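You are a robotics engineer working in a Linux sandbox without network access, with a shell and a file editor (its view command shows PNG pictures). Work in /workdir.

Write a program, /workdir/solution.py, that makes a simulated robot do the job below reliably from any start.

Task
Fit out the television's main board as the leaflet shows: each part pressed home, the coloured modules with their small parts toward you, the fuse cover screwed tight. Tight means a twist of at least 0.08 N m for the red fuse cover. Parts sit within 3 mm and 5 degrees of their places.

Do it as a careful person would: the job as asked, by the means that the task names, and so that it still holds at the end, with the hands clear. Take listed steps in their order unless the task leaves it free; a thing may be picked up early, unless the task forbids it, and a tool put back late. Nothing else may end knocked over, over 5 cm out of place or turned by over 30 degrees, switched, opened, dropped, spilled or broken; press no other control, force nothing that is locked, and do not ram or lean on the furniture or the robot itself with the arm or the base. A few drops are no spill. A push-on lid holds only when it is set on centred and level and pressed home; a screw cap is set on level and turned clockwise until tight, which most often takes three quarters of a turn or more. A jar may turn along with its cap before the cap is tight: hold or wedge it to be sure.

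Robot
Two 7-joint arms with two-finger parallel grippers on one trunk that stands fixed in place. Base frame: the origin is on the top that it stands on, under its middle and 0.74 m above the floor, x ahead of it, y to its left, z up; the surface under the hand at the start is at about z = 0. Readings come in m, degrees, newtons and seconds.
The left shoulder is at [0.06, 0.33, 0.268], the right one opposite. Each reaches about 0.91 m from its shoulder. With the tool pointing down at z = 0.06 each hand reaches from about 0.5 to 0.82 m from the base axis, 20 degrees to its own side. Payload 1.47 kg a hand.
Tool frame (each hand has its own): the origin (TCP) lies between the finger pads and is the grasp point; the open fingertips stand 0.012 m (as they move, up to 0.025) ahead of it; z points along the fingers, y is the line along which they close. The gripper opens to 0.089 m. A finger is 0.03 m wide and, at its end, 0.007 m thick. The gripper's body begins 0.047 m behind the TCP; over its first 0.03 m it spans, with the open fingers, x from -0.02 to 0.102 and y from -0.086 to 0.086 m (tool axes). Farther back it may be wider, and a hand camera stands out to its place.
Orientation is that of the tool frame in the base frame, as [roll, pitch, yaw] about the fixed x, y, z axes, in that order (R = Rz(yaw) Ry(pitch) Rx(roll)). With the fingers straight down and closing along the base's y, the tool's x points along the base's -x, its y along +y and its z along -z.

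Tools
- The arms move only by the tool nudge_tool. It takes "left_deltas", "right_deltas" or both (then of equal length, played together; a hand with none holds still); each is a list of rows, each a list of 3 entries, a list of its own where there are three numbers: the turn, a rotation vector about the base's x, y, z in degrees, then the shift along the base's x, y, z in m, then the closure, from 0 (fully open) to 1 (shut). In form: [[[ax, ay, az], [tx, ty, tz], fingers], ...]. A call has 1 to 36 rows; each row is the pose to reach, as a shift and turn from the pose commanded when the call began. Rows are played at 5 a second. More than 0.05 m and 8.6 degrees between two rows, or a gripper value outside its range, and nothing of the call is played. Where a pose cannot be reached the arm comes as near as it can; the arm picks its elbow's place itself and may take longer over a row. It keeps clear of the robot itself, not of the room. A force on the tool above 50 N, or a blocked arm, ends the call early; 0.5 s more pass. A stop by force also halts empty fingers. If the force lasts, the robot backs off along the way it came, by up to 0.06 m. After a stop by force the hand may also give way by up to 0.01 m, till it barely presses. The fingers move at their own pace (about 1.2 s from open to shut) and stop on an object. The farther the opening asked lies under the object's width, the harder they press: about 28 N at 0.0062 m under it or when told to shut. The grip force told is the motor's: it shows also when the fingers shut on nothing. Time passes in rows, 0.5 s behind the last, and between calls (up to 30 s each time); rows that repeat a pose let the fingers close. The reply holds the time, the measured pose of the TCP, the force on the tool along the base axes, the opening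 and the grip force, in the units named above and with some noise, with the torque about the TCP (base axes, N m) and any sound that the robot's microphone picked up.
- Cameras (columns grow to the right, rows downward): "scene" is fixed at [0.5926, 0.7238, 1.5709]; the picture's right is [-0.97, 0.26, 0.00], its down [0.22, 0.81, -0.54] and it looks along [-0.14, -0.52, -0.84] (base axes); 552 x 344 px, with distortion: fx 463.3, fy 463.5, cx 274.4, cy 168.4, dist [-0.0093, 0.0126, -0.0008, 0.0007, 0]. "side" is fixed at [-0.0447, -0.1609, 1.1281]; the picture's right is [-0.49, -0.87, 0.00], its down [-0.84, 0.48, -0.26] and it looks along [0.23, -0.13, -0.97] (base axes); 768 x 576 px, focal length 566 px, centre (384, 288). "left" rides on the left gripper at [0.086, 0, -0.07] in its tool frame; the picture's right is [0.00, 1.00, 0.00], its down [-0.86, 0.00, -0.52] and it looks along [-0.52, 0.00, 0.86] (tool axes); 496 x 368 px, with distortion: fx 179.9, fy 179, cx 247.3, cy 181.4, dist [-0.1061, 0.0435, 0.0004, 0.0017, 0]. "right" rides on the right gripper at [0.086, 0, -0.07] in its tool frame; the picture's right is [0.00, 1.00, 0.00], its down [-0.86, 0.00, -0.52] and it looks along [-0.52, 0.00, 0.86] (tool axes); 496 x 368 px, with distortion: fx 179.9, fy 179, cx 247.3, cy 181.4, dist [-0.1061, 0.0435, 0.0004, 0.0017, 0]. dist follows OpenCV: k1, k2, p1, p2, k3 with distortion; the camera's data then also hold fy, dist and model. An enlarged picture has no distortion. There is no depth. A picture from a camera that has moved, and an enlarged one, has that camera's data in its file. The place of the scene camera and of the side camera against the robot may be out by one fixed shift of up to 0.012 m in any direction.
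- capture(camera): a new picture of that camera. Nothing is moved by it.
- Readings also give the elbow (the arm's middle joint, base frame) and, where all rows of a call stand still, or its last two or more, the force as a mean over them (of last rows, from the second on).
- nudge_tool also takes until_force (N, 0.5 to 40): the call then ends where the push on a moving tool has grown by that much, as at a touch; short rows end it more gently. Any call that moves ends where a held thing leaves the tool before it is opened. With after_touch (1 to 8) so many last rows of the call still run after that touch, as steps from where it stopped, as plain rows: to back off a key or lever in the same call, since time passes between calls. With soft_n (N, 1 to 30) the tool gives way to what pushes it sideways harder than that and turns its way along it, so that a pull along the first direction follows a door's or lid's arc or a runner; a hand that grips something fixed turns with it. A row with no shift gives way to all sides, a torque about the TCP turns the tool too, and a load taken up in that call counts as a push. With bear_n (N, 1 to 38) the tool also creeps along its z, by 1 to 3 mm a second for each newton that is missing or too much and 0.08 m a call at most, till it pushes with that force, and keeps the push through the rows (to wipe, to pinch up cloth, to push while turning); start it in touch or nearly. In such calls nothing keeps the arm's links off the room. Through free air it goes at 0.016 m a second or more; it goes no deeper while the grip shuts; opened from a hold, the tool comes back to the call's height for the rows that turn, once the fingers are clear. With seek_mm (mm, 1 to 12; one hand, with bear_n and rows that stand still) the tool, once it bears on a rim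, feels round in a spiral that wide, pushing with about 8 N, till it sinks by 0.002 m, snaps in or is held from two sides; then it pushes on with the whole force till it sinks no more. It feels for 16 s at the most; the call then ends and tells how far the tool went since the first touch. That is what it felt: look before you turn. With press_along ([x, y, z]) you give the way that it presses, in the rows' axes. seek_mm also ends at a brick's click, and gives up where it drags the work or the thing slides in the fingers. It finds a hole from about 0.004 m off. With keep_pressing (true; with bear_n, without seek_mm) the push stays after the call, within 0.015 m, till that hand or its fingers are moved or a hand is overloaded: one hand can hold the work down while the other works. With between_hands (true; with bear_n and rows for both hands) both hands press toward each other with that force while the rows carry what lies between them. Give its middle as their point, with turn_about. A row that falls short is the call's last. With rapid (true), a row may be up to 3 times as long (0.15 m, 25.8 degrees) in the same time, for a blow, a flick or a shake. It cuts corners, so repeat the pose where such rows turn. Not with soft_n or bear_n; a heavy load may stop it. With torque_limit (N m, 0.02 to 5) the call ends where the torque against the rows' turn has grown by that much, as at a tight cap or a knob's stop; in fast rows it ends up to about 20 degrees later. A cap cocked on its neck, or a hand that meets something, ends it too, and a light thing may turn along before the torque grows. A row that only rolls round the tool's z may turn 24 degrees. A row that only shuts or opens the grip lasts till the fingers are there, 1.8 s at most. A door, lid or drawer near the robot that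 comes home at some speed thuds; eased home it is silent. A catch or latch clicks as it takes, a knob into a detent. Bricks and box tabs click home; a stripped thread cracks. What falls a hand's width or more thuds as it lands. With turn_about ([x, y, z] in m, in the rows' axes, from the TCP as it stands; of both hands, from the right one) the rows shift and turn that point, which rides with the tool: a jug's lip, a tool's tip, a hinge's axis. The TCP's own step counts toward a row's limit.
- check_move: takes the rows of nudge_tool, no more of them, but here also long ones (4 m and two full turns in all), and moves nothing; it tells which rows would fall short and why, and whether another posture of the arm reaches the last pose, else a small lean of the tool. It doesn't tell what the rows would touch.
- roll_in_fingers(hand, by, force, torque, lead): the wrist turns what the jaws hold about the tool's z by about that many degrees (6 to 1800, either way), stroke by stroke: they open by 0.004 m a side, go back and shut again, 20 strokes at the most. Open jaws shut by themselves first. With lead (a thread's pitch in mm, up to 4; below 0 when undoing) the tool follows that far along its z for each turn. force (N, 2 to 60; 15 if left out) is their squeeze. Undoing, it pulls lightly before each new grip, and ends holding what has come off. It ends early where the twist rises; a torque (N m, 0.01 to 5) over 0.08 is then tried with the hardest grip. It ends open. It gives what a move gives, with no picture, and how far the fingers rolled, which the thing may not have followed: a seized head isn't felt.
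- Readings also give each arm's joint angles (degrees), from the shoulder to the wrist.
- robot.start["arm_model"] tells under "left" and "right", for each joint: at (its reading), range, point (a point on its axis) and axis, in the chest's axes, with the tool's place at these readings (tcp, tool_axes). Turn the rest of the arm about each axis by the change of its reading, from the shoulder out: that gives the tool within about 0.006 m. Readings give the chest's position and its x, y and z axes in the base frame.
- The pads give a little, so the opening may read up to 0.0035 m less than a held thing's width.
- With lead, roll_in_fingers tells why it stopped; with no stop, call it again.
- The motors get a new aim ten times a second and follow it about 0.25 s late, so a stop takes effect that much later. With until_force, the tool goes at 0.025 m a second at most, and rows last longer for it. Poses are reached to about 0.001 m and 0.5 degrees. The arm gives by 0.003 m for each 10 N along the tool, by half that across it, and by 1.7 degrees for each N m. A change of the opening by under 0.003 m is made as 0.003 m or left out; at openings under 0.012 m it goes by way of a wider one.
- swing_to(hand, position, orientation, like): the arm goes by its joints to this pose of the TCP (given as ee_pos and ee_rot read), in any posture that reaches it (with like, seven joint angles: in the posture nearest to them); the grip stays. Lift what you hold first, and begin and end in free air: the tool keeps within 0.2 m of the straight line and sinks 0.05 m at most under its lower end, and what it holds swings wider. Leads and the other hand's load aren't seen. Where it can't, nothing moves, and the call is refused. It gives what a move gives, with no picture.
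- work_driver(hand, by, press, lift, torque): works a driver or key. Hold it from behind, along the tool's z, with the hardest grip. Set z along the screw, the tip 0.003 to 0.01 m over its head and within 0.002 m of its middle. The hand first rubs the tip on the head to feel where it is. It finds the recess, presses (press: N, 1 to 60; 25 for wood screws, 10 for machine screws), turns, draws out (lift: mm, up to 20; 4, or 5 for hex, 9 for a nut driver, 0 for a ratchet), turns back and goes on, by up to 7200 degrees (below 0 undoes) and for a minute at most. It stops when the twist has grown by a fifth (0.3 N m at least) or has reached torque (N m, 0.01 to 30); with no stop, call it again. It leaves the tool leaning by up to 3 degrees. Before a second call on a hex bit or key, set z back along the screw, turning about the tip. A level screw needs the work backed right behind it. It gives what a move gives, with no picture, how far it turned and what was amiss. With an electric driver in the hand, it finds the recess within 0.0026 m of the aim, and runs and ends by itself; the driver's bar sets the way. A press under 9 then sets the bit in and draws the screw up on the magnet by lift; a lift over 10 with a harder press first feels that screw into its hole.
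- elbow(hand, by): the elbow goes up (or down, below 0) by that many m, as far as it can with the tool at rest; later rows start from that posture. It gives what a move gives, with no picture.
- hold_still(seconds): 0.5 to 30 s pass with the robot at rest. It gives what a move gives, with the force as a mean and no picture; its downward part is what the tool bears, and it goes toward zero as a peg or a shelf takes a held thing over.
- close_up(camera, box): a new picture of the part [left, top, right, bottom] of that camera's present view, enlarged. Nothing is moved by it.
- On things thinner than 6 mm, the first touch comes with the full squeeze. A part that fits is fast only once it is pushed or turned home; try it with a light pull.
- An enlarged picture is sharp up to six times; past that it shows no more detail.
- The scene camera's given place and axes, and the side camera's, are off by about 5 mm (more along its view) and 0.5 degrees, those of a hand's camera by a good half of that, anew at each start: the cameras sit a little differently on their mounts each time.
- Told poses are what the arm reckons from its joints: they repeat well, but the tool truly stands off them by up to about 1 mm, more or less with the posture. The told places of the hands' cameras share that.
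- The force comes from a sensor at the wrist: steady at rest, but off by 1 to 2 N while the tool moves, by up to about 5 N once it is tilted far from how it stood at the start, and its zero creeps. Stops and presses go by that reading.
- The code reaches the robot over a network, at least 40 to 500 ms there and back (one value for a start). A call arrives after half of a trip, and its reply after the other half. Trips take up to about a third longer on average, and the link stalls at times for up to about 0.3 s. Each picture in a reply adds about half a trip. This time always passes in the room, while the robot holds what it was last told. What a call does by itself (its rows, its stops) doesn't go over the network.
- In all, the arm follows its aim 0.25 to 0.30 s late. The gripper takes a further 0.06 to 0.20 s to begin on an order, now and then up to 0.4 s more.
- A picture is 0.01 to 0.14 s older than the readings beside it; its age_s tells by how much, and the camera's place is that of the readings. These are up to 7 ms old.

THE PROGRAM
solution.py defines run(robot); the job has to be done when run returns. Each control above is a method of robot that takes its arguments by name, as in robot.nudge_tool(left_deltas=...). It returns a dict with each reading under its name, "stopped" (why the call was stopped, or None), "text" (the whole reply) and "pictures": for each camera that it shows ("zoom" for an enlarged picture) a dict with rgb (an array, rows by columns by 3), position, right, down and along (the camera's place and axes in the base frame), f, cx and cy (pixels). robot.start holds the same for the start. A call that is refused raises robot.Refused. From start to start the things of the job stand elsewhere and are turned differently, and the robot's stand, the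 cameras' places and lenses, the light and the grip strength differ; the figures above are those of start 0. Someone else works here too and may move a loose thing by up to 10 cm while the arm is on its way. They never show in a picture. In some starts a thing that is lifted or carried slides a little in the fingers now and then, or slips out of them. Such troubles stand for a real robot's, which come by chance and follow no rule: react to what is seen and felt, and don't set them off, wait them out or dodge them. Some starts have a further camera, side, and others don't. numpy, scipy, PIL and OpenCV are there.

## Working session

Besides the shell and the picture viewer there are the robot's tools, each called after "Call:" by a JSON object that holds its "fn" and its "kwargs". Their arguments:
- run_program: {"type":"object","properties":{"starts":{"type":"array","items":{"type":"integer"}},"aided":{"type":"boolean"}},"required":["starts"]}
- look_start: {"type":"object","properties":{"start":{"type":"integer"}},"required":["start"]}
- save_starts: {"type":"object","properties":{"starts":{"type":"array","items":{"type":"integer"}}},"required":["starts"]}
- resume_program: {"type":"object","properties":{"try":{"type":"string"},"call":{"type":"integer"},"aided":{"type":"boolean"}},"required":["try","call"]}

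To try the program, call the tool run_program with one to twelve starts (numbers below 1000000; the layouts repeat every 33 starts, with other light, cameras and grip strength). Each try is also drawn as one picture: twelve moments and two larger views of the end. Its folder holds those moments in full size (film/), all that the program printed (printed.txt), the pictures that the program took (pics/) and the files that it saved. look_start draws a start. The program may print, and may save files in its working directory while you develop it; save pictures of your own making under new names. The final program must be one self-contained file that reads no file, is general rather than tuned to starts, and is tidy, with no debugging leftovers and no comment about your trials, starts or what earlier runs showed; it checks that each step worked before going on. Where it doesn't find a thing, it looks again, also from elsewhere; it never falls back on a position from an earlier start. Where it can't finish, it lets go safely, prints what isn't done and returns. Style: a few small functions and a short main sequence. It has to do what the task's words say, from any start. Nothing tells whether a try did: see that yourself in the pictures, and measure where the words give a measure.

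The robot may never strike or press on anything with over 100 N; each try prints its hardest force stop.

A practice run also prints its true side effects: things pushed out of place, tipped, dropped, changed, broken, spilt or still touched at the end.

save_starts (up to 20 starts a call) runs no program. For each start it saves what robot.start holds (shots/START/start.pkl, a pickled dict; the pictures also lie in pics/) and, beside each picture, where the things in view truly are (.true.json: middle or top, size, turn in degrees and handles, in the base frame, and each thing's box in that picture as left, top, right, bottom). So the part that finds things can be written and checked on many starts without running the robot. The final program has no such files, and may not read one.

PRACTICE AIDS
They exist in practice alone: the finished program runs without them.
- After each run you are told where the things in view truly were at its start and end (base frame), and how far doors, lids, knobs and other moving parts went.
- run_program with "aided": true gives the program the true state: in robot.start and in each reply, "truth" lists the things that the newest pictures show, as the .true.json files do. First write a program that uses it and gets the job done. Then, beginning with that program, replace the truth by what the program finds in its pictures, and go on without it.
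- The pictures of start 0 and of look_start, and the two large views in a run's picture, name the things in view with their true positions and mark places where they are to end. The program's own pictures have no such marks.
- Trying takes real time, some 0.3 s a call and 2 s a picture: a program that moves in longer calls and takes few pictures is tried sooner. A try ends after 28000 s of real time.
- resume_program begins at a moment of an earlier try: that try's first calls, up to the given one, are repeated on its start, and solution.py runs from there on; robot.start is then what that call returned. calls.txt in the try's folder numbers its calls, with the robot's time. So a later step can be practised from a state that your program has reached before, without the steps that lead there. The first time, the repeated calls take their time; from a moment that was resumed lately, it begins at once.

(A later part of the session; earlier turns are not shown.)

```bash
cd /workdir && cat src/25_clearance.py src/30_vision.py
```

```text
# ---------------------------------------------------------------- keeping clear

FAR, SAFE, LINK_MARGIN, ARMS_APART = 40 * MM, 12 * MM, 8 * MM, 14 * MM
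LEVER = np.radians([0.65, 0.65, 0.5, 0.55, 0.3, 0.28, 0.12])        # about how far a degree moves the hand
PARKED, LOOKOUT = np.array([[0.0, -20, 0, 68, 0, 122, 0], [0, -20, 0, 68, 0, 92, 0]])
EASY = np.array([90, 70, 90, 150, 175, 175, 175])
STAND = [drum(UNKNOWN, 100, (0, 78)), block(UNKNOWN, (-105, 78), 66, (72, 135)),
         block(UNKNOWN, (-260, 20), 220, (780, 1300)),
         *(solid for y in (-330, 330) for solid in (drum(UNKNOWN, 128, (0, 12), at=(60, y)),
                                                    block(UNKNOWN, (-40, 60), 60, (0, 55), at=(0, y))))]
MAST = beads((-12, 0, 140), (-190, 0, 800), 38)
OPEN_HAND = hand_balls(WIDEST)
# The robot keeps its hands, which it takes for open ones, this far from the feet of its arms.
KEEP_OUT = np.vstack([balls for y in (-330, 330)
                      for balls in (beads((76, y, 54), (59, y, 139), 63), beads((60, y, 150), (60, y, 270), 55))])


class Obstacles:
    """Boxes round the solids of (solids, pose) bodies, and balls."""

    def __init__(self, bodies, balls):
        boxes = [(T @ pose(solid.middle), solid.half, 0.0) for solids, T in bodies for solid in solids]
        boxes += [(pose(ball[:3]), np.zeros(3), ball[3]) for ball in balls]
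        frames, self.half, self.radius = (np.array(column) for column in zip(*boxes))
        self.middle, self.axes = frames[:, :3, 3], frames[:, :3, :3]
        extent = (np.abs(self.axes) @ self.half[..., None])[..., 0] + self.radius[:, None] + FAR
        self.low, self.high = self.middle - extent, self.middle + extent

    def gaps(self, centres, radii):
        """The least clearance of each row of balls, FAR at most."""
        centres = np.ascontiguousarray(centres.transpose(0, 2, 1))
        low, high = (centres - radii).min(2), (centres + radii).max(2)
        row, box = np.nonzero(((low[:, None] < self.high) & (high[:, None] > self.low)).all(2))
        local = self.axes[box].transpose(0, 2, 1) @ (centres[row] - self.middle[box, :, None])
        out = np.abs(local) - self.half[box, :, None]
        distance = np.sqrt((np.maximum(out, 0) ** 2).sum(1)) + np.minimum(out.max(1), 0)
        gaps = np.full(len(centres), FAR)
        np.minimum.at(gaps, row, (distance - radii).min(1) - self.radius[box])
        return gaps

    def hand_gaps(self, poses, hand):
        poses = np.asarray(poses)
        axes, places = poses[:, :3, :3].transpose(0, 2, 1), poses[:, None, :3, 3]
        return np.minimum(*(self.gaps(balls[:, :3] @ axes + places, balls[:, 3])
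                            for balls in (hand[hand[:, 3] > 0], hand[hand[:, 3] == 0])))

    def link_gaps(self, side, joints, hand):
        """Clearance of the links from these obstacles, and of the links and the hand from one another."""
        hand = hand[(hand[:, 3] > 0) | (np.arange(len(hand)) % 9 == 0)]
        centres = arm_balls(side, joints, hand)
        radii, link = np.r_[LINK_BALLS[:, 3], hand[:, 3]], np.r_[LINK_OF, np.full(len(hand), 7)]
        a, b = np.nonzero((link - link[:, None] >= 3) | ((link == 7) & (link[:, None] == 5)))
        room = radii[a] + radii[b] + 14 * MM * (link[a] < 5)
        own = (np.linalg.norm(centres[:, a] - centres[:, b], axis=2) - room).min(1)
        swung = (link >= 2) & (link < 7)
        return np.minimum(own, self.gaps(centres[:, swung], radii[swung] + LINK_MARGIN))

    def arm_gaps(self, side, joints, hand):
        tools = links(side, joints)[:, 7] @ TOOL
        return np.min([self.link_gaps(side, joints, hand), self.hand_gaps(tools, hand),
                       ARM_FEET.hand_gaps(tools, OPEN_HAND)], axis=0)


ARM_FEET = Obstacles([], KEEP_OUT)


def stride(a, b):
    return np.linalg.norm((b - a) * LEVER, axis=-1)


def waypoints(side, start, goal, scatter, rng):
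    """Postures with the hand before the robot, scattered by so many degrees round the way and above it."""
    share = rng.choice([0, 0.25, 0.5, 0.75, 1], (160, 1))
    upward = rng.random((160, 1)) * scatter / 55
    nodes = (start + share * (goal - start)) * (1 - upward) + upward * PARKED
    nodes = np.clip(nodes + rng.normal(size=nodes.shape) * scatter * 0.6, LOWEST + 8, HIGHEST - 8)
    return nodes[(nodes[:, 1] > -55) & ((links(side, nodes)[:, 7] @ TOOL)[:, 0, 3] > 0.15)]


def shortest_way(nodes, free):
    """The nodes that lead from the first to the second by way of others, along free lines; or None."""
    length, checked = stride(nodes[:, None], nodes) + 0.1, set()
    length[:2, :2] = 0
    for _ in range(80):
        before = dijkstra(length, indices=1, return_predecessors=True)[1]
        way = [0]
        while way[-1] > 1 or len(way) == 1:
            way.append(before[way[-1]])
        if way[-1] < 0:
            break
        for a, b in zip(way, way[1:]):
            if (a, b) not in checked and not free(nodes[a], nodes[b]):
                length[a, b] = length[b, a] = 0
                break
            checked.add((a, b))
        else:
            return list(nodes[way[1:]])
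    return None


def find_way(side, start, goal, hand, obstacles, rng, favourites):
    """Postures to pass through from start to goal with straight moves of the joints, or None.

    The favourite ways are tried first.
    """
    def gaps(joints):
        return obstacles.arm_gaps(side, joints, hand)

    def free(a, b):
        line = np.linspace(a, b, 3 + int(stride(a, b) / (12 * MM)))
        need = np.minimum(SAFE, np.minimum(*(gap - 2 * MM + 0.1 * stride(end, line) for end, gap in ends)))
        return all((gaps(line[part]) >= need[part]).all() for part in np.s_[::4, :])

    ends = list(zip((start, goal), gaps(np.array([start, goal]))))
    for way in favourites:
        if all(map(free, [start, *way], way)):
            return way
    for scatter in (20, 35, 55):
        nodes = waypoints(side, start, goal, scatter, rng)
        if way := shortest_way(np.vstack([start, goal, nodes[gaps(nodes) > 2 * SAFE][:60]]), free):
            return way
    return None


def reachable(side, poses, hand, obstacles, near):
    """The best posture for moving straight through the tool poses: (cost, joints at the first), or None."""
    room = ARM_FEET.hand_gaps(np.linspace(poses[0], poses[-1], 4 * len(poses) - 3), OPEN_HAND).min()
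    if room < 0:
        return None
    rows = np.array([postures(side, T) for T in poses])
    rows = rows[:, (rows[..., 5] > 10).all(0) & (stride(rows[:-1], rows[1:]) < 0.3).all(0)]
    slack = np.minimum(rows - LOWEST, HIGHEST - rows).min((0, 2))
    elbows = links(side, rows[-1])[:, 3, 2] @ np.r_[ELBOW, 1]
    cost = (0.5 * stride(near, rows[0]) + 0.02 * np.maximum(20 - slack, 0) + 2 * (0.56 - elbows)
            + 0.01 * np.maximum(45 - rows[..., 3].min(0), 0) + 0.01 * np.maximum(np.abs(rows[0]) - EASY, 0).sum(1)
            + 0.2 * np.maximum(rows[..., 3].max(0) - 170, 0))
    for some in np.split(np.argsort(cost), [6]):
        if len(some):
            gap = np.min([obstacles.link_gaps(side, joints[some], hand) for joints in rows], 0)
            total = np.where(gap < 4 * MM, np.inf, cost[some] + 15 * np.maximum(0.025 - gap, 0))
            if total.min() < np.inf:
                return total.min() + 60 * max(0, 0.02 - room), rows[0, some[total.argmin()]]
    return None
# ---------------------------------------------------------------- pictures

def sample(image, pixels):
    return cv2.remap(image, pixels.astype(np.float32), None, cv2.INTER_LINEAR, borderMode=cv2.BORDER_REPLICATE)


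class View:
    """An enlarged (so undistorted) picture, the pose of its camera and the robot's limbs that may be in it."""

    def __init__(self, picture, arm, robot_bodies):
        axes = Rotation.from_matrix(np.column_stack([picture[k] for k in ("right", "down", "along")]))
        self.told = pose(picture["position"] + arm.offset, axes.as_matrix())
        self.pose, self.wood, self.limbs = self.told @ arm.mount, arm.wood, robot_bodies
        self.f, self.centre = picture["f"], np.array([picture["cx"], picture["cy"]])
        self.rgb = picture["rgb"].astype(np.float32)
        self.size = np.array(self.rgb.shape[1::-1])
        self.columns, self.rows = self.size // 2        # of the grid on which colours are judged
        self.grid = np.stack(np.meshgrid(np.arange(self.columns), np.arange(self.rows)), -1) * 2 + 0.5

    @property
    def eye(self):
        return self.pose[:3, 3]

    @cached_property
    def slopes(self):
        level = cv2.GaussianBlur(np.log(self.rgb + 25), (0, 0), 0.8)
        return [cv2.Scharr(level, -1, *order, scale=1 / 32) for order in ((1, 0), (0, 1))]

    @cached_property
    def tones(self):
        """Brightness, red against green and green against blue on the grid, as logarithms."""
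        return np.log(sample(self.rgb, self.grid).reshape(-1, 3) + 10) @ [[1 / 3, 1, 0], [1 / 3, -1, 1], [1 / 3, 0, -1]]

    @cached_property
    def likeness(self):
        """How well each colour suits each point of the grid: 0 for the best one, down to -4."""
        tones = (self.tones - self.wood).T.astype(np.float32, order="C")

        def chance(shade):
            off = sum(((tone - mean) / width) ** 2 for tone, mean, width in zip(tones, shade, shade[3:]))
            return (1 + off / 7) ** -5 / math.prod(shade[3:])

        chances = np.array([sum(map(chance, shades)) / len(shades) for shades in PALETTE.values()])
        return np.vstack([np.log(chances / chances.max(0) + 0.02), np.full_like(tones[0], -0.7)])

    def project(self, points):
        local = apply(inverse(self.pose), points)
        return local[..., :2] / np.maximum(local[..., 2:], 1e-6) * self.f + self.centre

    def rays(self):
        flat = (self.grid.reshape(-1, 2) - self.centre) / self.f
        return np.c_[flat, np.ones(len(flat))] @ self.pose[:3, :3].T

    def shows(self, points, border):
        pixels = self.project(points)
        return ((pixels > border) & (pixels < self.size - 1 - border)).all(-1)


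class Sight:
    """A view, the depth that the known bodies have in it and how well they explain its colours."""

    def __init__(self, view, bodies):
        self.view, self.rays = view, view.rays()
        self.depth, self.colour = np.full(len(self.rays), 10.0), np.full(len(self.rays), UNKNOWN)
        self.add(view.limbs + bodies)

    def add(self, bodies):
        depth, colour = cast(bodies, self.view.eye, self.rays)
        self.colour, self.depth = np.where(depth < self.depth, colour, self.colour), np.minimum(depth, self.depth)
        self.__dict__.pop("explained", None)

    @cached_property
    def explained(self):
        colours = self.colour.astype(np.uint8).reshape(self.view.rows, -1)
        borders = cv2.morphologyEx(colours, cv2.MORPH_GRADIENT, np.ones((3, 3), np.uint8)).ravel() > 0
        like = np.take_along_axis(self.view.likeness, self.colour[None], 0)[0]
        return np.where(borders | (self.colour == PAPER), np.maximum(like, -0.7), like)

    def spots(self, points):
        """The grid's index for points in the camera's axes (x, y, z first), and whether they are in plain view."""
        view, depth = self.view, np.maximum(points[2], 1e-3)
        column, row = (((points[k] / depth * view.f + view.centre[k] + 0.5) / 2).astype(np.int32) for k in (0, 1))
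        inside = (column > 1) & (column < view.columns - 2) & (row > 1) & (row < view.rows - 2)
        index = (row * view.columns + column) * inside
        return index, inside & (depth < self.depth[index] + 3 * MM)

    def sees(self, points):
        return self.spots(apply(inverse(self.view.pose), points).T)[1]

    def judge(self, skin, poses):
        """For each pose: how much better than the known bodies the skin explains the view, and its area in view."""
        local = (inverse(self.view.pose) @ poses)[:, :3].astype(np.float32)
        points = np.c_[skin.points, np.ones(len(skin.points))].T.astype(np.float32)
        index, seen = self.spots(local.transpose(1, 0, 2) @ points)
        to_eye = -unit(np.einsum("nij,ni->nj", local[:, :, :3], local[:, :, 3]))
        mirrors = (skin.colours == METAL) & (poses[:, 2, :3] @ skin.normals.T < 0.5)
        area = np.maximum(to_eye @ skin.normals.T, 0) * (seen & ~mirrors) * skin.area / MM ** 2
        gain = self.view.likeness[skin.colours, index] - self.explained[index]
        return np.array([(area * gain).sum(1), area.sum(1)])


class Edges:
    """A model's edge points that a sight shows, and the steps in the picture within so many mm across them."""

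    def __init__(self, sight, solids, T, reach, body=()):
        view = self.view = sight.view
        eye = apply(inverse(T), view.eye)
        point, inset, along, contour = (np.concatenate(a) for a in zip(*(solid.outline(eye) for solid in solids)))
        keep = np.flatnonzero(sight.sees(apply(T, point)))
        depth, _ = cast([([*solids, *body], np.eye(4))], eye, point[keep] - eye)
        keep = keep[(1 - depth) * np.linalg.norm(point[keep] - eye, axis=1) < 0.3 * MM]
        self.points, self.weight = (point + inset)[keep], np.where(contour[keep], 1.0, 0.5)
        if len(keep):
            self.width = max(2, round(reach * MM * view.f / np.linalg.norm(self.points - eye, axis=1).mean()))
            self.search(apply(T, self.points), along[keep] @ T[:3, :3].T)

    def search(self, points, along):
        self.pixels = self.view.project(points)
        tangent = unit(self.view.project(points + along * 0.1 * MM) - self.pixels)
        self.normal = tangent[:, ::-1] * [1, -1]
        offsets = np.arange(-self.width - 1, self.width + 2)
        lines = self.pixels[:, None] + offsets[:, None] * self.normal[:, None]
        du, dv = (sum(sample(image, lines + k * tangent[:, None]) for k in (-2, 0, 2)) / 3
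                  for image in self.view.slopes)
        across, lengthwise = (((du * way[:, :1, None] + dv * way[:, 1:, None]) ** 2).sum(2)
                              for way in (self.normal, tangent))
        step = np.sqrt(np.maximum(across - 3 * lengthwise, 0))
        before, here, after = step[:, :-2], step[:, 1:-1], step[:, 2:]
        peak = (here > before) & (here >= after)
        self.where = offsets[1:-1] + peak * 0.5 * (before - after) / np.minimum(before - 2 * here + after, -1e-9)
        self.strength = peak * here ** 2 / (here ** 2 + 0.03 ** 2)

    def pull(self, T, narrow):
        """The normal equations that draw the pose to the nearest steps, and how much of the edges has one."""
        view, world, sigma = self.view, apply(T, self.points), max(0.7, narrow * self.width)
        now = view.project(world)
        miss = self.where - ((now - self.pixels) * self.normal).sum(1, keepdims=True)
        share = self.strength * np.exp(-0.5 * (miss / sigma) ** 2)
        support = share.sum(1)
        miss = (share * miss).sum(1) / (support + 1e-9)
        trust = self.weight * support / (support + 0.15) / (2 * sigma) ** 2
        gradient = np.c_[self.normal * view.f, -(self.normal * (now - view.centre)).sum(1)] @ view.pose[:3, :3].T
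        gradient /= (world - view.eye) @ view.pose[:3, 2:3]
        jacobian = np.c_[gradient, np.cross(world - T[:3, 3], gradient)]
        return jacobian.T @ (jacobian * trust[:, None]), jacobian.T @ (miss * trust), self.weight @ share.max(1)


def edges_in(sights, *model):
    return [edges for sight in sights if len((edges := Edges(sight, *model)).points)]


def align(solids, T, sights, leeway, reaches=(3, 1.5, 0.8)):
    """Move a model onto the edges in the sights; returns its pose and the share of its edges that was found."""
    prior, stiffness = T, np.linalg.inv(leeway @ leeway.T)
    for reach in reaches:
        groups = edges_in(sights, solids, T, reach)
        if not groups:
            return T, 0.0
        for narrow in (0.6, 0.45, 0.35, 0.3, 0.3):
            matrix, pull, found = map(sum, zip(*(edges.pull(T, narrow) for edges in groups)))
            T = displaced(T, np.linalg.solve(matrix + stiffness, pull + stiffness @ step_between(T, prior)))
    return T, found / (sum(edges.weight.sum() for edges in groups) + 3)


def solve_mount(views, seen, board):
    """The camera's mount and the board's pose that best explain where each view has seen the board."""
    marks = lattice((-0.09, 0, 0.09), (-0.16, -0.05, 0.05, 0.16), (0.034,))
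    leeway = np.r_[spread(3, 0.3).diagonal(), spread([50, 50, 0.5], [0.05, 0.05, 5]).diagonal()]

    def bearings(camera, T):
        return unit(apply(inverse(camera) @ T, marks))

    def misses(x):
        mount, T = displaced(np.eye(4), x[:6]), displaced(board, x[6:])
        errors = [bearings(view.told @ mount, T) - bearings(view.pose, where) for view, where in zip(views, seen)]
        return np.r_[np.ravel(errors) / 0.003, x / leeway]

    x = least_squares(misses, np.zeros(12), x_scale=leeway).x
    return displaced(np.eye(4), x[:6]), displaced(board, x[6:])
```

```bash
cd /workdir && cat src/35_search.py src/55_survey.py
```

```text
# ---------------------------------------------------------------- finding things

RNG = np.random.default_rng(0)
WELL_SEEN, BARELY_SEEN = 0.52, 0.28       # shares of a model's edges that are found in pictures
DAPPLED = 0.115                           # more contrast than a module's bare side has
UPRIGHT, LYING, UPSIDE_DOWN = [np.eye(4)], [turn(Y, 90), turn(Y, -90), turn(X, 90)], [turn(X, 180)]
ANY_REST = UPRIGHT + LYING + UPSIDE_DOWN
QUARTER_TURNS = [pose(axes=axes) for axes in Rotation.create_group("O").as_matrix().round()]
CARD = lattice([0], np.linspace(-19, 19, 57), np.linspace(14, 37, 35)).reshape(57, 35, 3) * MM
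BENCH_SKIN, BOARD_SKIN, LEAFLET_SKIN = Skin(FRAME + TRAYS, 1500), Skin(BOARD, 9000), Skin(LEAFLET, 600)


def judge(skin, poses, sights):
    return sum(sight.judge(skin, poses) for sight in sights)


def climb(skin, poses, sights, leeway, keeps=(32, 20, 14, 10, 8, 8, 6, 6)):
    """Shake the best of the poses, ever more gently, toward the colours in the sights; the best come first."""
    gains = np.concatenate([judge(skin, poses[k:k + 400], sights)[0] for k in range(0, len(poses), 400)])
    for stage, keep in enumerate(keeps):
        shaken = np.repeat(poses[np.argsort(-gains)[:keep]], 14, axis=0)
        steps = RNG.normal(size=(len(shaken), 6)) @ leeway.T * 0.78 ** stage
        steps[::14] = 0
        turns = Rotation.from_rotvec(steps[:, 3:]).as_matrix()
        arms = shaken[:, :3, :3] @ skin.points.mean(0)
        shaken[:, :3, 3] += steps[:, :3] + arms - np.einsum("nij,nj->ni", turns, arms)
        shaken[:, :3, :3] = turns @ shaken[:, :3, :3]
        gains = judge(skin, shaken, sights)[0].reshape(-1, 14)
        poses, gains = shaken[gains.argmax(1) + np.arange(0, len(shaken), 14)], gains.max(1)
    return poses[np.argsort(-gains)]


def resting(kind, feet, rests, step=15):
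    """The poses in which a part rests over points of the floor, at every so many degrees of heading."""
    ways = [pose(((kind.middle - kind.corners) @ rest[2, :3]).max() * Z) @ turn(Z, yaw) @ rest @ pose(-kind.middle)
            for rest in rests for yaw in range(0, 360, step)]
    return np.concatenate([pose(foot) @ np.array(ways) for foot in feet])


def floor_under(bodies, points):
    """The points dropped onto the bodies, and the colour that each lands on."""
    eye = np.array([0.3, -0.1, 100.0])
    rays = points * [1, 1, 0] - eye
    depth, colour = cast(bodies, eye, rays)
    return eye + rays * np.minimum(depth, 2)[:, None], colour


def hot_spots(kind, floor, sight, count):
    """The points of the floor over which the sight shows most of the part's colours."""
    size, heights = np.sqrt(kind.bulk) * MM, np.array([kind.half[0], *kind.half[2] * np.array([1, 1.8])])
    view, probes = sight.view, (floor + heights[:, None, None] * Z).reshape(-1, 3)
    colours = [colour for colour in PALETTE if np.mean(kind.skin.colours == colour) > 0.2]
    width = max(2, round(0.35 * size * view.f / np.median(sight.depth)))
    gain = (view.likeness[colours].max(0) - sight.explained).reshape(view.rows, -1)
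    gain = cv2.blur(gain, (width, width)) - 2 * np.maximum(0, cv2.blur(gain, (4 * width, 4 * width)))
    index, seen = sight.spots(apply(inverse(view.pose), probes).T)
    found, heat = [], (seen * gain.ravel()[index]).reshape(3, -1).max(0)
    while len(found) < count and heat.max(initial=0) > 0.5:
        found.append(floor[heat.argmax()])
        heat[np.linalg.norm(floor - found[-1], axis=1) < 30 * MM] = 0
    return found


def stands_out(kind, T, sights):
    """Whether the colours end where the part does; the fuse would fit into any pale patch otherwise."""
    shifts = [pose(shift * MM) for shift in (0 * Z, 8 * Y, -8 * Y, 28 * Z, -28 * Z)]
    here, *beside = judge(kind.skin, T @ np.array(shifts), sights)[0]
    return kind is not FUSE or max(beside) < 0.4 * here


def pick_out(kinds, floor, sight, rests, visited):
    """The plainest sign of a part of these kinds over the floor's points, away from the visited places; or None."""
    best, found = 40, None
    for place in visited:
        floor = floor[np.linalg.norm(floor[:, :2] - place[:2], axis=1) > 15 * MM]
    for kind in kinds:
        for foot in hot_spots(kind, floor, sight, 2):
            T = climb(kind.skin, resting(kind, [foot], rests), [sight], spread([6, 6, 1], [0, 0, 12]))[0]
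            plainness = sight.judge(kind.skin, T[None])[:, 0] @ [1, -0.4 if kind.thin else -0.8]
            fresh = all(np.linalg.norm(apply(T, kind.middle) - place) > 15 * MM for place in visited)
            if plainness > best and fresh and stands_out(kind, T, [sight]):
                best, found = plainness, Part(kind, T)
    return found


@cache
def twins(kind):
    """The distinct turns after which a part, or its main solid, fills about the same space."""
    found = [np.eye(4)]
    for box, twist in itertools.product((kind, kind.solids[0]), QUARTER_TURNS):
        twin = pose(box.middle) @ twist @ pose(-box.middle)
        apart = np.abs(np.array(found)[:, None] @ kind.spins - twin)[..., 2 * kind.round:].max((2, 3))
        if apart.min() > 3 * MM and np.abs(np.abs(twist[:3, :3]) @ box.half - box.half).max() < 3.1 * MM:
            found.append(twin)
    return np.array(found)


def sunk(kind, T):
    """How many mm of a part would be under the bench's top."""
    return max(0, -apply(T, kind.corners)[:, 2].min() / MM)


def merit(kind, T, support, sights):
    """How likely a pose is: by the share of its edges that was found, its colours, its marks and how it rests."""
    gain, area = judge(kind.skin, T[None], sights)[:, 0]
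    marks = edges_in(sights, kind.marks, T, 1.0, kind.solids) if kind.marks else []
    shown = sum(edges.pull(T, 0.6)[2] - 0.3 * edges.weight.sum() for edges in marks)
    return (4 * support + gain / (0.5 * area + 0.5 * len(sights) * kind.bulk)
            + 2 * shown / (sum(edges.weight.sum() for edges in marks) + 8)
            + 0.6 * (np.abs(T[2, :3]).max() > 0.9995) - 0.3 * max(0, sunk(kind, T) - 2))


def colours_agree(kind, T, sights):
    gain, area = judge(kind.skin, T[None], sights)[:, 0]
    return gain >= 0.3 * area - 100


def unspun(kind, T, like):
    """The pose, with a round part turned about its axis so that its y lies as in the other pose."""
    x = unit(np.cross(like[:3, 1], T[:3, 2]))
    return pose(T[:3, 3], np.column_stack([x, np.cross(T[:3, 2], x), T[:3, 2]])) if kind.round else T


def plumb(kind, T):
    """The pose turned about the part's middle so that its steepest axis is vertical."""
    axis = T[:3, np.abs(T[2, :3]).argmax()]
    return displaced(T @ pose(kind.middle), np.r_[0, 0, 0, np.cross(axis, Z) / axis[2]]) @ pose(-kind.middle)


def pinpoint(kind, guesses, sights, tumbled=False):
    """The pose of a part in close sights, from guesses at it, and the share of its edges that was found."""
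    if tumbled:
        middle = apply(guesses[0], kind.middle)
        guesses = np.array([pose(middle, axes) @ pose(-kind.middle) for axes in Rotation.random(600, RNG).as_matrix()])
    leeway = spread(6, 15) if tumbled else spread([6, 6, 3], [4, 4, 12])
    poses = climb(kind.skin, guesses, sights, leeway, keeps=(60, 40, 24, 16, 12, 10, 8, 8, 6))

    def best_of(starts):
        fits = [align(kind.solids, T, sights, spread(4, 8)) for T in starts]
        fits += [align(kind.solids, plumb(kind, T), sights, spread(4, [0.1, 0.1, 8])) for T, _ in fits]
        return max(fits, key=lambda fit: merit(kind, *fit, sights))

    T, support = best_of(best_of([*poses[:4], guesses[0]])[0] @ twins(kind))
    if kind is FUSE and T[2, 2] < 0:
        T = T @ pose(2 * kind.middle) @ turn(X, 180)
    level = np.cross(T[:3, 2], Z if abs(T[2, 2]) < 0.95 else X)
    return unspun(kind, T, pose(axes=np.column_stack([X, level, Z]))), support


def grounded(kind, T, support, floor, sights):
    """The pose, slid along the line of sight till the part rests at the floor's height, if it fits as well there."""
    ray = apply(T, kind.middle) - sights[0].view.eye
    slid = pose(ray * (floor - apply(T, kind.corners)[:, 2].min()) / ray[2]) @ T
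    slid, found = align(kind.solids, slid, sights, spread([3, 3, 0.4], [0.5, 0.5, 3]))
    return (slid, found) if found > support - 0.03 else (T, support)


def facing(kind, T, sight):
    """How plainly a sight shows a module's small parts on the side where the pose has them; below 0 if on the other."""
    eye, spots = apply(inverse(T), sight.view.eye), CARD.reshape(-1, 3)
    depth, _ = cast([(kind.solids, np.eye(4))], eye, spots - eye)
    shown = ((1 - depth) * abs(eye[0]) < 1.2 * MM) & sight.sees(apply(T, spots))
    shown = cv2.erode(shown.reshape(CARD.shape[:2]).astype(np.float32), np.ones((5, 5)))
    level = np.dstack([np.log(sample(sight.view.rgb, sight.view.project(apply(T, CARD))) + 20), np.ones_like(shown)])
    fine, coarse = (cv2.GaussianBlur(level * shown[..., None], (0, 0), width) + 1e-9 for width in (1.2, 4))
    contrast = np.linalg.norm(fine / fine[..., 3:] - coarse / coarse[..., 3:], axis=2)
    return -np.sign(eye[0]) * ((contrast - DAPPLED) * shown).mean()


def recognise(kinds, guess, feet, sights):
    """The part, of one of the kinds, that close sights show where the guess is or over the feet; or None."""
    starts = {kind: np.concatenate([guess.pose[None], resting(kind, feet, ANY_REST)]) for kind in kinds}
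    gains = {kind: judge(kind.skin, climb(kind.skin, poses, sights, spread([6, 6, 3], [4, 4, 12])), sights)[0].max()
             for kind, poses in starts.items()}
    most, fits = max(*gains.values(), 1), []

    def score(fit):
        return merit(*fit, sights) + 3 * judge(fit[0].skin, fit[1][None], sights)[0, 0] / most

    for tumbled in (False, True):
        fits += [(kind, *pinpoint(kind, starts[kind], sights, tumbled))
                 for kind in sorted(kinds, key=gains.get)[-3:] if gains[kind] > 0.5 * most]
        if not fits:
            return None
        kind, T, support = max(fits, key=score)
        if support > WELL_SEEN:
            break
    T, support = grounded(kind, T, support, feet[0][2], sights)
    gain, area = judge(kind.skin, T[None], sights)[:, 0]
    plain = gain > max(0.5 * area, 0.7 * len(sights) * kind.bulk) and support + 0.1 * min(3, gain / area) > WELL_SEEN
    if kind in MODULES.values() and sum(facing(kind, T, sight) for sight in sights) < 0:
        T = T @ turn(Z, 180)
    return Part(kind, T) if plain and sunk(kind, T) < 4 and stands_out(kind, T, sights) else None


def find_board(sights):
    """The board with its trays, anywhere before the robot."""
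    headings = np.array([turn(Z, yaw) for yaw in range(-24, 25, 8)])
    places = lattice(np.arange(0.15, 0.6, 0.025), np.arange(-0.6, 0.5, 0.025))
    poses = np.concatenate([pose(at) @ headings for at in places])
    T = climb(BENCH_SKIN, poses, sights, spread([10, 10, 0], [0, 0, 3]), keeps=(8, 6, 4, 3, 2, 2, 2, 2, 1))[0]
    return align(BOARD + TRAYS, T, sights, spread([8, 8, 0], [0, 0, 2]), (8, 4))


def find_leaflet(board, sights):
    """The leaflet behind the board, in its own leaning frame."""
    for sight in sights:
        sight.add([(SURROUNDS + TRAYS + BOARD, board)])
    places = lattice(np.arange(0.1, 0.3, 0.03), np.arange(-0.3, 0.31, 0.03))
    T = climb(LEAFLET_SKIN, np.array([board @ pose(at) @ LEAFLET_LEAN for at in places]), sights,
              spread([10, 10, 0], [0, 0, 3]), keeps=(8, 6, 4, 3, 2, 2))[0]
    steps = lattice(np.arange(-0.1, 0.061, 0.02), (-0.03, 0, 0.03), (-0.1, 0, 0.1))
    return max((align(LEAFLET, displaced(T, [x, y, 0, 0, 0, yaw]), sights, spread([20, 20, 0], [0, 0, 5]), (20, 10, 5))
                for x, y, yaw in steps), key=lambda fit: fit[1])
# ---------------------------------------------------------------- looking round

def overviews(cell, arm, swivel):
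    """Sights from high above, downward and ahead; the first one gives the tone of the bench in that camera."""
    cell.travel(arm, PARKED + swivel)
    below = cell.view(arm)
    rays = below.rays()
    x, y, _ = (below.eye - rays * below.eye[2] / np.minimum(rays[:, 2:], -1e-6)).T
    below.wood = arm.wood = np.median(below.tones[(x > 0.1) & (x < 0.55) & (np.abs(y) < 0.55)], axis=0)
    cell.travel(arm, LOOKOUT + swivel)
    return [Sight(view, cell.fixtures()) for view in (below, cell.view(arm))]


def locate_bench(cell):
    """Find the board and the leaflet; while one of them doesn't show, look from other sides too."""
    sights = []
    for swivel in np.outer((0, 25, 50), np.eye(7)[0]):
        sights += [sight for arm in cell.arms for sight in overviews(cell, arm, swivel)]
        board, support = find_board(sights[::2])
        if support > 0.25:
            leaflet, support = find_leaflet(board, sights[-4:])
            if support > 0.33:
                cell.board, cell.leaflet = board, leaflet
                return
    raise Setback("the board and its leaflet aren't to be seen")


def calibrate(cell, arm):
    """Look at the board from four sides to learn how the arm's camera sits; returns the board's pose for this arm."""
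    corners = apply(cell.board, lattice((-0.115, 0, 0.115), (-0.185, 0, 0.185), (0.03,)))
    views = [cell.view(arm, corners) for heading in range(0, 360, 90)
             if cell.face(corners[4], heading, 18, 0.25, [arm])]
    if len(views) < 3:
        raise Setback(f"the {arm.side} camera can't get round the board")
    for shift, reaches in ((4, (3, 1.5, 0.8)), (1.5, (1.5, 0.8)), (1, (1, 0.8))):
        seen = []
        for view in views:
            view.pose = view.told @ arm.mount
            sights, T = [Sight(view, [(TABLE, cell.board)])], cell.board
            if shift > 2:
                T = climb(BOARD_SKIN, T[None], sights, spread([3, 3, 2], 0.3), keeps=(1, 2, 2, 2, 2, 1))[0]
            seen.append(align(BOARD, T, sights, spread(shift, 0.5), reaches)[0])
        arm.mount, cell.board = solve_mount(views, seen, cell.board)
    return cell.board


def floor_points(cell):
    """Points on all that a part could lie on within the arms' reach; on the board too once one has been lost."""
    bodies = [(STAND, np.eye(4)), (TABLE + SURROUNDS + TRAYS + FRAME, cell.board), (LEAFLET, cell.leaflet),
              *((part.kind.solids, part.pose) for part in cell.parts if part.home)]
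    points, colour = floor_under(bodies, lattice(np.arange(-30, 850, 6), np.arange(-1100, 1100, 6)) * MM)
    reach = np.hypot(points[:, 0] - 0.06, np.abs(points[:, 1]) - 0.33)
    return points[~np.isin(colour, (-1, UNKNOWN, PAPER)) & (reach < 0.8) & ((colour != CIRCUIT) | bool(cell.hints))]


def missing(cell, kinds=KINDS):
    """Those of the kinds of which a part's place isn't known."""
    known = [part.kind for part in cell.parts]
    return [kind for kind in kinds if known.count(kind) < KINDS[kind]]


def telling_headings(part):
    """The two sides from which a part shows which way round it is."""
    across, _, along = part.pose[:3, :3].T
    axis = along if abs(along[2]) < 0.7 else Y if part.kind.round else across
    if part.kind in MODULES.values() and abs(across[2]) < 0.7:
        axis = across
    heading = np.degrees(np.arctan2(axis[1], axis[0]))
    return heading + 12, heading + 168


def inspect(cell, guess, kinds):
    """Look closely at a guess from two sides; a part of those kinds found there takes its place and is returned."""
    cell.forget(guess)
    part, sights, headings = guess, [], []
    while part and (fresh := [heading for heading in telling_headings(part)
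                              if all(abs((heading - used + 180) % 360 - 180) > 50 for used in headings)]):
        headings += fresh
        for heading in fresh:
            if arm := cell.face(part.middle, heading, 34, 0.21, unlike=[sight.view.eye for sight in sights[-1:]]):
                sights.append(Sight(cell.view(arm, around(part.middle, part.kind.radius + 22 * MM)), cell.bodies()))
        feet = floor_under([(TABLE + TRAYS + FRAME, cell.board)], part.middle[None])[0]
        part = recognise(missing(cell, kinds), part, feet, sights) if sights else None
    if part:
        cell.parts = [other for other in cell.parts if other.home or not other.overlaps(part)] + [part]
    return part


def take_stock(cell, view, floor, kinds, rests, visited):
    """Note the parts of those kinds that a view shows over the floor's points; returns which points it shows."""
    sight = Sight(view, cell.bodies(*cell.loose()))
    for part in cell.loose():
        gain, area = sight.judge(part.kind.skin, part.pose[None])[:, 0]
        if gain < -0.5 * area - 100:
            inspect(cell, part, KINDS)
    sight.add([(part.kind.solids, part.pose) for part in cell.loose()])
    shown = view.shows(floor, 30) & sight.sees(floor + 12 * MM * Z)
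    while guess := pick_out(missing(cell, kinds), floor[shown], sight, rests, visited):
        visited.append(guess.middle)
        if part := inspect(cell, guess, kinds):
            sight.add([(part.kind.solids, part.pose)])
    return shown


def look_closer(cell, target, heading, radius):
    arm = cell.face(target + 25 * MM * Z, heading, 23, 0.27)
    return arm and cell.view(arm, around(target, radius))


def search_racks(cell):
    for kinds, nests in RACKS:
        feet = apply(cell.board, np.array(nests) * MM)
        if missing(cell, kinds):
            if view := look_closer(cell, feet.mean(0), 160, np.ptp(feet, axis=0).max() / 2 + 50 * MM):
                take_stock(cell, view, feet, kinds, UPRIGHT, [])


def survey(cell, needed, seat):
    """Look for the parts whose places aren't known: in the racks, where one was lost, in its socket and all round."""
    search_racks(cell)
    floor, visited = floor_points(cell), []
    spots = floor[::17]
    apart = cdist(spots[:, :2], spots[:, :2])
    doubt = sum(weight * np.exp(-(np.linalg.norm((spots - centre)[:, :2], axis=1) / width) ** 2)
                for weight, centre, width in [(1, cell.board[:3, 3], 0.6), *((20, hint, 0.15) for hint in cell.hints)])
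    for looks in range(45):
        if looks and not missing(cell) or looks >= 20 and cell.loose(needed):
            break
        if looks % 20 == 3 and cell.hints and missing(cell, [needed]):
            inspect(cell, Part(needed, seat), [needed])
        if looks % 15 == 14:
            visited.clear()
        best = ((apart < 0.13) @ doubt).argmax()
        doubt[apart[best] < 0.1] *= 0.4
        if view := look_closer(cell, spots[best], RNG.uniform(0, 360), 0.15):
            doubt[take_stock(cell, view, floor, KINDS, ANY_REST, visited)[::17]] *= 0.05
    if not cell.loose(needed):
        cell.parts = [part for part in cell.parts if part.home]
        raise NotFound(f"no {needed.name} is to be found")


def confirm(cell, part):
    """The part as a fresh look shows it."""
    found = inspect(cell, part, KINDS)
    if not found or found.kind is not part.kind:
        raise Setback(f"the {part.kind.name} isn't where it was")
    return found
```

```bash
cd /workdir && cat src/40_motion.py src/50_cell.py
```

```text
# ---------------------------------------------------------------- moving an arm

GENTLE_HOP = 70 * MM


class Setback(Exception):
    """A step didn't go as planned."""


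class NoWay(Setback):
    """No clear way was found for an arm."""


class NotFound(Setback):
    """A search all over the bench didn't turn a part up."""


class Arm:
    def __init__(self, robot, side):
        self.robot, self.side = robot, side
        self.mount = np.eye(4)      # the camera's true pose from its told one
        self.offset = np.zeros(3)   # the hand's true place from its told one
        self.wood = np.zeros(3)     # the tone of the bench in its camera
        self.closure, self.snapped = 0.0, False
        self.part = self.grasp = None
        self.barred = []            # tool poses that the robot wouldn't go to
        self.read(robot.start)

    def read(self, reply):
        def reading(name):
            return np.array(reply[f"{self.side}_{name}"], float)

        axes = Rotation.from_euler("xyz", reading("ee_rot"), degrees=True).as_matrix()
        self.tcp = pose(reading("ee_pos") + self.offset, axes)
        self.joints = reading("joint angles") * SENSE[self.side]
        self.force, self.opening = reading("contact_force"), float(reading("opening"))
        self.stopped = reply.get("stopped")
        self.snapped |= any(line.startswith("heard") and "snap" in line for line in reply.get("text", "").split("\n"))
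        return reply

    def call(self, control, **arguments):
        self.stopped = None
        try:
            reply = self.read(getattr(self.robot, control)(**arguments))
        except self.robot.Refused as refusal:
            raise Setback(f"{control} was refused: {refusal}") from None
        if self.part and self.opening < 0.4 * self.grasp.width:
            lost, self.part = self.part, None
            raise Setback(f"the {lost.kind.name} slipped out of the fingers")
        return reply

    def hand(self):
        """The balls of the gripper and of what it holds."""
        if not self.part:
            return hand_balls(self.opening)
        return hand_balls(self.opening, apply(inverse(self.grasp.tool), self.part.kind.skin.points[::5]))

    def play(self, steps, **options):
        rows = [[np.degrees(step[3:]).tolist(), step[:3].tolist(), self.closure] for step in steps]
        self.call("nudge_tool", **{f"{self.side}_deltas": rows}, **options)

    def shift(self, by):
        """Move by so much and come to rest, so that the force reads true."""
        self.play([np.r_[by, 0, 0, 0]] * 3)

    def slide(self, goal, pace=25 * MM, **options):
        """Go straight to the goal, so far a row."""
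        step = step_between(self.tcp, goal)
        rows = max(np.linalg.norm(step[:3]) / pace, np.degrees(np.linalg.norm(step[3:])) / 6)
        count = int(np.clip(np.ceil(rows), 1, 35))
        self.play([step * min(1, row / count) for row in range(1, count + 2)], **options)

    def feel_way(self, goal, force=8):
        """Go to the goal through what should be free air, but for a touch at the very end."""
        self.slide(goal, until_force=force)
        short = np.linalg.norm(self.tcp[:3, 3] - goal[:3, 3])
        if self.stopped:
            if short > 2.5 * MM:
                raise Setback(f"the {self.side} hand met something: {self.stopped}")
            self.shift(0.7 * MM * Z)
        elif short > 4 * MM:
            self.barred.append(goal)
            raise Setback(f"the {self.side} hand fell short")

    def shuns(self, T):
        steps = (step_between(T, other) for other in self.barred)
        return any(np.linalg.norm(step[:2]) < 25 * MM and np.linalg.norm(step[3:]) < 0.4 for step in steps)

    def set_opening(self, opening):
        self.closure = float(np.clip(1 - opening / WIDEST, 0, 1))
        self.play([np.zeros(6)])

    def swing(self, joints):
        """One straight move of the joints; it fails unless the whole arm arrives."""
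        goal = tool_pose(self.side, joints)
        self.call("swing_to", hand=self.side, position=goal[:3, 3].tolist(), like=(joints * SENSE[self.side]).tolist(),
                  orientation=Rotation.from_matrix(goal[:3, :3]).as_euler("xyz", degrees=True).tolist())
        misses = np.linalg.norm(np.subtract(*arm_balls(self.side, np.array([joints, self.joints]), BODY_BALLS)), axis=1)
        if self.stopped or misses[-1] > 12 * MM or misses.max() > 45 * MM:
            raise Setback(f"the {self.side} arm didn't arrive: {self.stopped}")

    def hops(self, goal, least):
        """Split a straight move of the joints till the tool's place and tilt change evenly in each piece.

        The robot keeps to the straight move only then. A part is carried in short pieces, which are gentler.
        """
        if self.part:
            load = apply(inverse(self.grasp.tool), self.part.kind.middle[None])
            track = arm_balls(self.side, np.linspace(self.joints, goal, 20), load)[:, -1]
            least += int(np.linalg.norm(np.diff(track, axis=0), axis=1).sum() / GENTLE_HOP)
        for count in range(least, least + 11):
            line = np.linspace(self.joints, goal, 8 * count + 1)
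            tools = links(self.side, line)[:, 7] @ TOOL
            path = np.c_[tools[:, :3, 3], tools[:, 2, :3]]
            even = np.concatenate([np.linspace(a, b, 9)[:-1] for a, b in zip(path[::8], path[8::8])])
            stray, tilt = (even - path[:-1])[:, :3], angle(unit(even[:, 3:]), path[:-1, 3:])
            if np.linalg.norm(stray, axis=1).max() < 0.1 and stray[:, 2].max() < 0.035 and tilt.max() < 4:
                break
        return line[8::8]

    def picture(self, points=None):
        """An enlarged picture that takes in the points, or the whole view."""
        lens = self.robot.start["pictures"][self.side]
        size = np.array(lens["rgb"].shape[1::-1])
        low, high = np.zeros(2), size
        if points is not None:
            local = apply(inverse(self.tcp @ CAMERA @ self.mount), points)
            flat = np.clip(local[:, :2] / np.maximum(local[:, 2:], 0.01), -1.4, 1.4)
            bulge = np.polyval([*lens["dist"][1::-1], 1], (flat ** 2).sum(1, keepdims=True))
            pixels = flat * bulge * lens["f"] + [lens["cx"], lens["cy"]]
            low = np.clip(pixels.min(0), 0, size - 20)
            high = np.clip(pixels.max(0), low + 20, size)
        box = np.round([*low, *high]).astype(int).tolist()
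        return self.robot.close_up(camera=self.side, box=box)["pictures"]["zoom"]
# ---------------------------------------------------------------- the work cell

CRUISE = 95 * MM        # between jobs the hands keep above this
SKIM = 58 * MM          # beside the board a part is carried lower, so that it doesn't fall far if it slips
OVER_BOARD = block(UNKNOWN, 190, 320, (0, CRUISE / MM))
ATTITUDES = np.array([turn(Z, yaw) @ DOWN @ turn(Y, lean)
                      for lean in (0, 18, -18, 36, -36) for yaw in range(0, 360, 30)])
VIEW_CHANGES = sorted(itertools.product((0, 25, -25, 50, -50, 90, -90, 180), (1, 0.6, 0.2), (0, 0.06, 0.14)),
                      key=lambda change: abs(change[0]) / 60 + 2 * (1 - change[1]) + 6 * change[2])


def backed_off(T, height):
    """The tool raised by that much on the line along which its open fingers pass a part."""
    way, out = Z - T[..., 2:3, 1] * T[..., :3, 1], T.copy()
    out[..., :3, 3] += way * height / way[..., 2:]
    return out


class Cell:
    """The two arms and what is known of the things round them."""

    def __init__(self, robot):
        self.arms = [Arm(robot, side) for side in SHOULDER]
        self.board = self.leaflet = None
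        self.parts = []
        self.hints = []                 # places near which a part was lost
        self.busy = self.arms[0]        # the arm that was last at work

    def other(self, arm):
        return self.arms[arm is self.arms[0]]

    def loose(self, kind=None):
        return [part for part in self.parts if not part.home and kind in (None, part.kind)]

    def forget(self, part):
        if part in self.parts:
            self.parts.remove(part)
            self.hints = [part.middle, self.busy.tcp[:3, 3]]

    def fixtures(self):
        if self.leaflet is None:
            return [(STAND, np.eye(4)), ([block(WOOD, 4000, 4000, (-40, 0))], np.eye(4))]
        return [(STAND, np.eye(4)), (TABLE + SURROUNDS + TRAYS + NESTS + BOARD, self.board), (LEAFLET, self.leaflet)]

    def bodies(self, *but):
        return self.fixtures() + [(part.kind.solids, part.pose) for part in self.parts if part not in but]

    def hulls(self, but=None):
        return [([part.kind.hull], part.pose) for part in self.parts if part is not but]

    def obstacles(self, arm, bodies, other_at=PARKED):
        hand = OPEN_HAND[OPEN_HAND[:, 3] > 0]
        radii = np.r_[LINK_BALLS[:, 3], hand[:, 3]] + ARMS_APART
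        balls = np.c_[arm_balls(self.other(arm).side, other_at[None], hand)[0], radii]
        return Obstacles(self.fixtures() + bodies, np.vstack([MAST, balls]))

    def airspace(self, arm, other_at=PARKED):
        ground = [([block(UNKNOWN, 4000, 4000, (0, (SKIM if arm.part else CRUISE) / MM))], np.eye(4))]
        return self.obstacles(arm, ground + [([OVER_BOARD], self.board)] * bool(arm.part), other_at)

    def headroom(self, T, hand, laden):
        """How far all of the hand is above its cruising height."""
        centres, floor = apply(T, hand[:, :3]), CRUISE
        if laden:
            beside = (np.abs(apply(inverse(self.board), centres)) - OVER_BOARD.half)[:, :2].max(1) - hand[:, 3]
            floor = np.interp(beside, (20 * MM, 80 * MM), (CRUISE, SKIM))
        return (centres[:, 2] - hand[:, 3] - floor).min() - SAFE - 3 * MM

    def aloft(self, T, hand, laden=False):
        return backed_off(T, max(0, -self.headroom(T, hand, laden)))

    def rise(self, arm, **options):
        goal = self.aloft(arm.tcp, arm.hand(), arm.part)
        if goal[2, 3] > arm.tcp[2, 3] + 6 * MM:
            arm.slide(goal, **options)
            if arm.stopped:
                raise Setback(f"the {arm.side} hand is caught: {arm.stopped}")

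    def skimming(self, arm, joints, spare=0.0):
        """The posture with the laden hand raised or lowered to its cruising height, and so much more."""
        T = tool_pose(arm.side, joints)
        excess = np.clip(self.headroom(T, arm.hand(), True), -0.1, 0.15)
        return posture_near(arm.side, joints, raised(T, spare - excess))

    def plain_ways(self, arm, goal):
        """The straight way to the goal, and before it, for a laden hand, ways that follow it at a low height."""
        for spare, least in ((4 * MM, 2), (12 * MM, 4), (30 * MM, 4)) if arm.part else ():
            yield [*(self.skimming(arm, joints, spare) for joints in arm.hops(goal, least)[:-1]), goal]
        yield [goal]

    def park(self, arm):
        if stride(arm.joints, PARKED) > 0.03:
            self.travel(arm, PARKED)

    def travel(self, arm, goal):
        """Swing the arm to the goal posture along a clear way, with the other arm out of it."""
        self.rise(arm)
        if goal is not PARKED:
            self.park(self.other(arm))
            self.busy = arm
        if arm.part:
            goal = self.skimming(arm, goal)
        if stride(arm.joints, goal) < 5 * MM:
            return
        airspace, trouble = self.airspace(arm, self.other(arm).joints), "no clear way"
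        for attempt in range(6):
            favourites = self.plain_ways(arm, goal) if attempt < 2 else []
            way, held = find_way(arm.side, arm.joints, goal, arm.hand(), airspace, RNG, favourites), arm.part
            try:
                for corner in way or []:
                    for hop in arm.hops(corner, least=1 + attempt % 3):
                        arm.swing(hop)
                if way:
                    return
            except Setback as setback:
                if arm.stopped or arm.part is not held:
                    raise
                trouble = setback
        arm.barred.append(tool_pose(arm.side, goal))
        raise NoWay(f"the {arm.side} arm can't get there: {trouble}")

    def approach(self, arm, goal, opening):
        """Travel to the goal and have the fingers that far open there; on the way they are no wider."""
        if arm.opening > opening + 3 * MM:
            self.rise(arm)
            arm.set_opening(opening)
        self.travel(arm, goal)
        arm.set_opening(opening)

    def view(self, arm, points=None):
        robot = [body for each in self.arms for body in limbs(each.side, each.joints, each.tcp, each.opening)]
        return View(arm.picture(points), arm, robot)

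    def viewpoints(self, arm, target, eye):
        """The (cost, posture) options from which the arm's camera, at eye, has the target in clear view."""
        airspace = self.airspace(arm)
        poses = ATTITUDES[angle((ATTITUDES @ CAMERA)[:, :3, :3] @ unit(Z - 0.3 * Y), unit(target - eye)) < 17]
        poses[:, :3, 3] = eye - poses[:, :3, :3] @ CAMERA[:3, 3]
        for T in poses[(airspace.hand_gaps(poses, OPEN_HAND) > SAFE) & (poses[:, 0, 3] > 0.03)]:
            option = not arm.shuns(T) and reachable(arm.side, [T], OPEN_HAND, airspace, arm.joints)
            if option and option[0] - 0.5 * stride(arm.joints, option[1]) < 0.7:
                if cast(limbs(arm.side, option[1], T, WIDEST), eye, around(target, 10 * MM) - eye)[0].min() > 1:
                    yield option[0] + angle(T[:3, 2], -Z) / 200, option[1]

    def face(self, target, heading, slant, distance, arms=None, unlike=()):
        """Bring a camera to look down at the target from about that compass heading and slant; returns its arm.

        The view differs well from those from the points unlike.
        """
        arms = arms or sorted(self.arms, key=lambda arm: np.linalg.norm(SHOULDER[arm.side] - target)
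                              - min(0.15, stride(arm.joints, PARKED)))
        bodies = self.bodies()
        for swerve, share, farther in VIEW_CHANGES:
            eye = target + (distance + farther) * (turn(Z, heading + swerve) @ turn(Y, slant * share))[:3, 2]
            fresh = all(angle(unit(eye - target), unit(point - target)) > 29 for point in unlike)
            if fresh and eye[0] > -0.02 and cast(bodies, eye, (target - eye)[None])[0][0] > 0.97:
                for arm in arms:
                    if options := list(itertools.islice(self.viewpoints(arm, target, eye), 5)):
                        with suppress(NoWay):
                            self.approach(arm, min(options, key=lambda option: option[0])[1], WIDEST)
                            return arm
        return None
```

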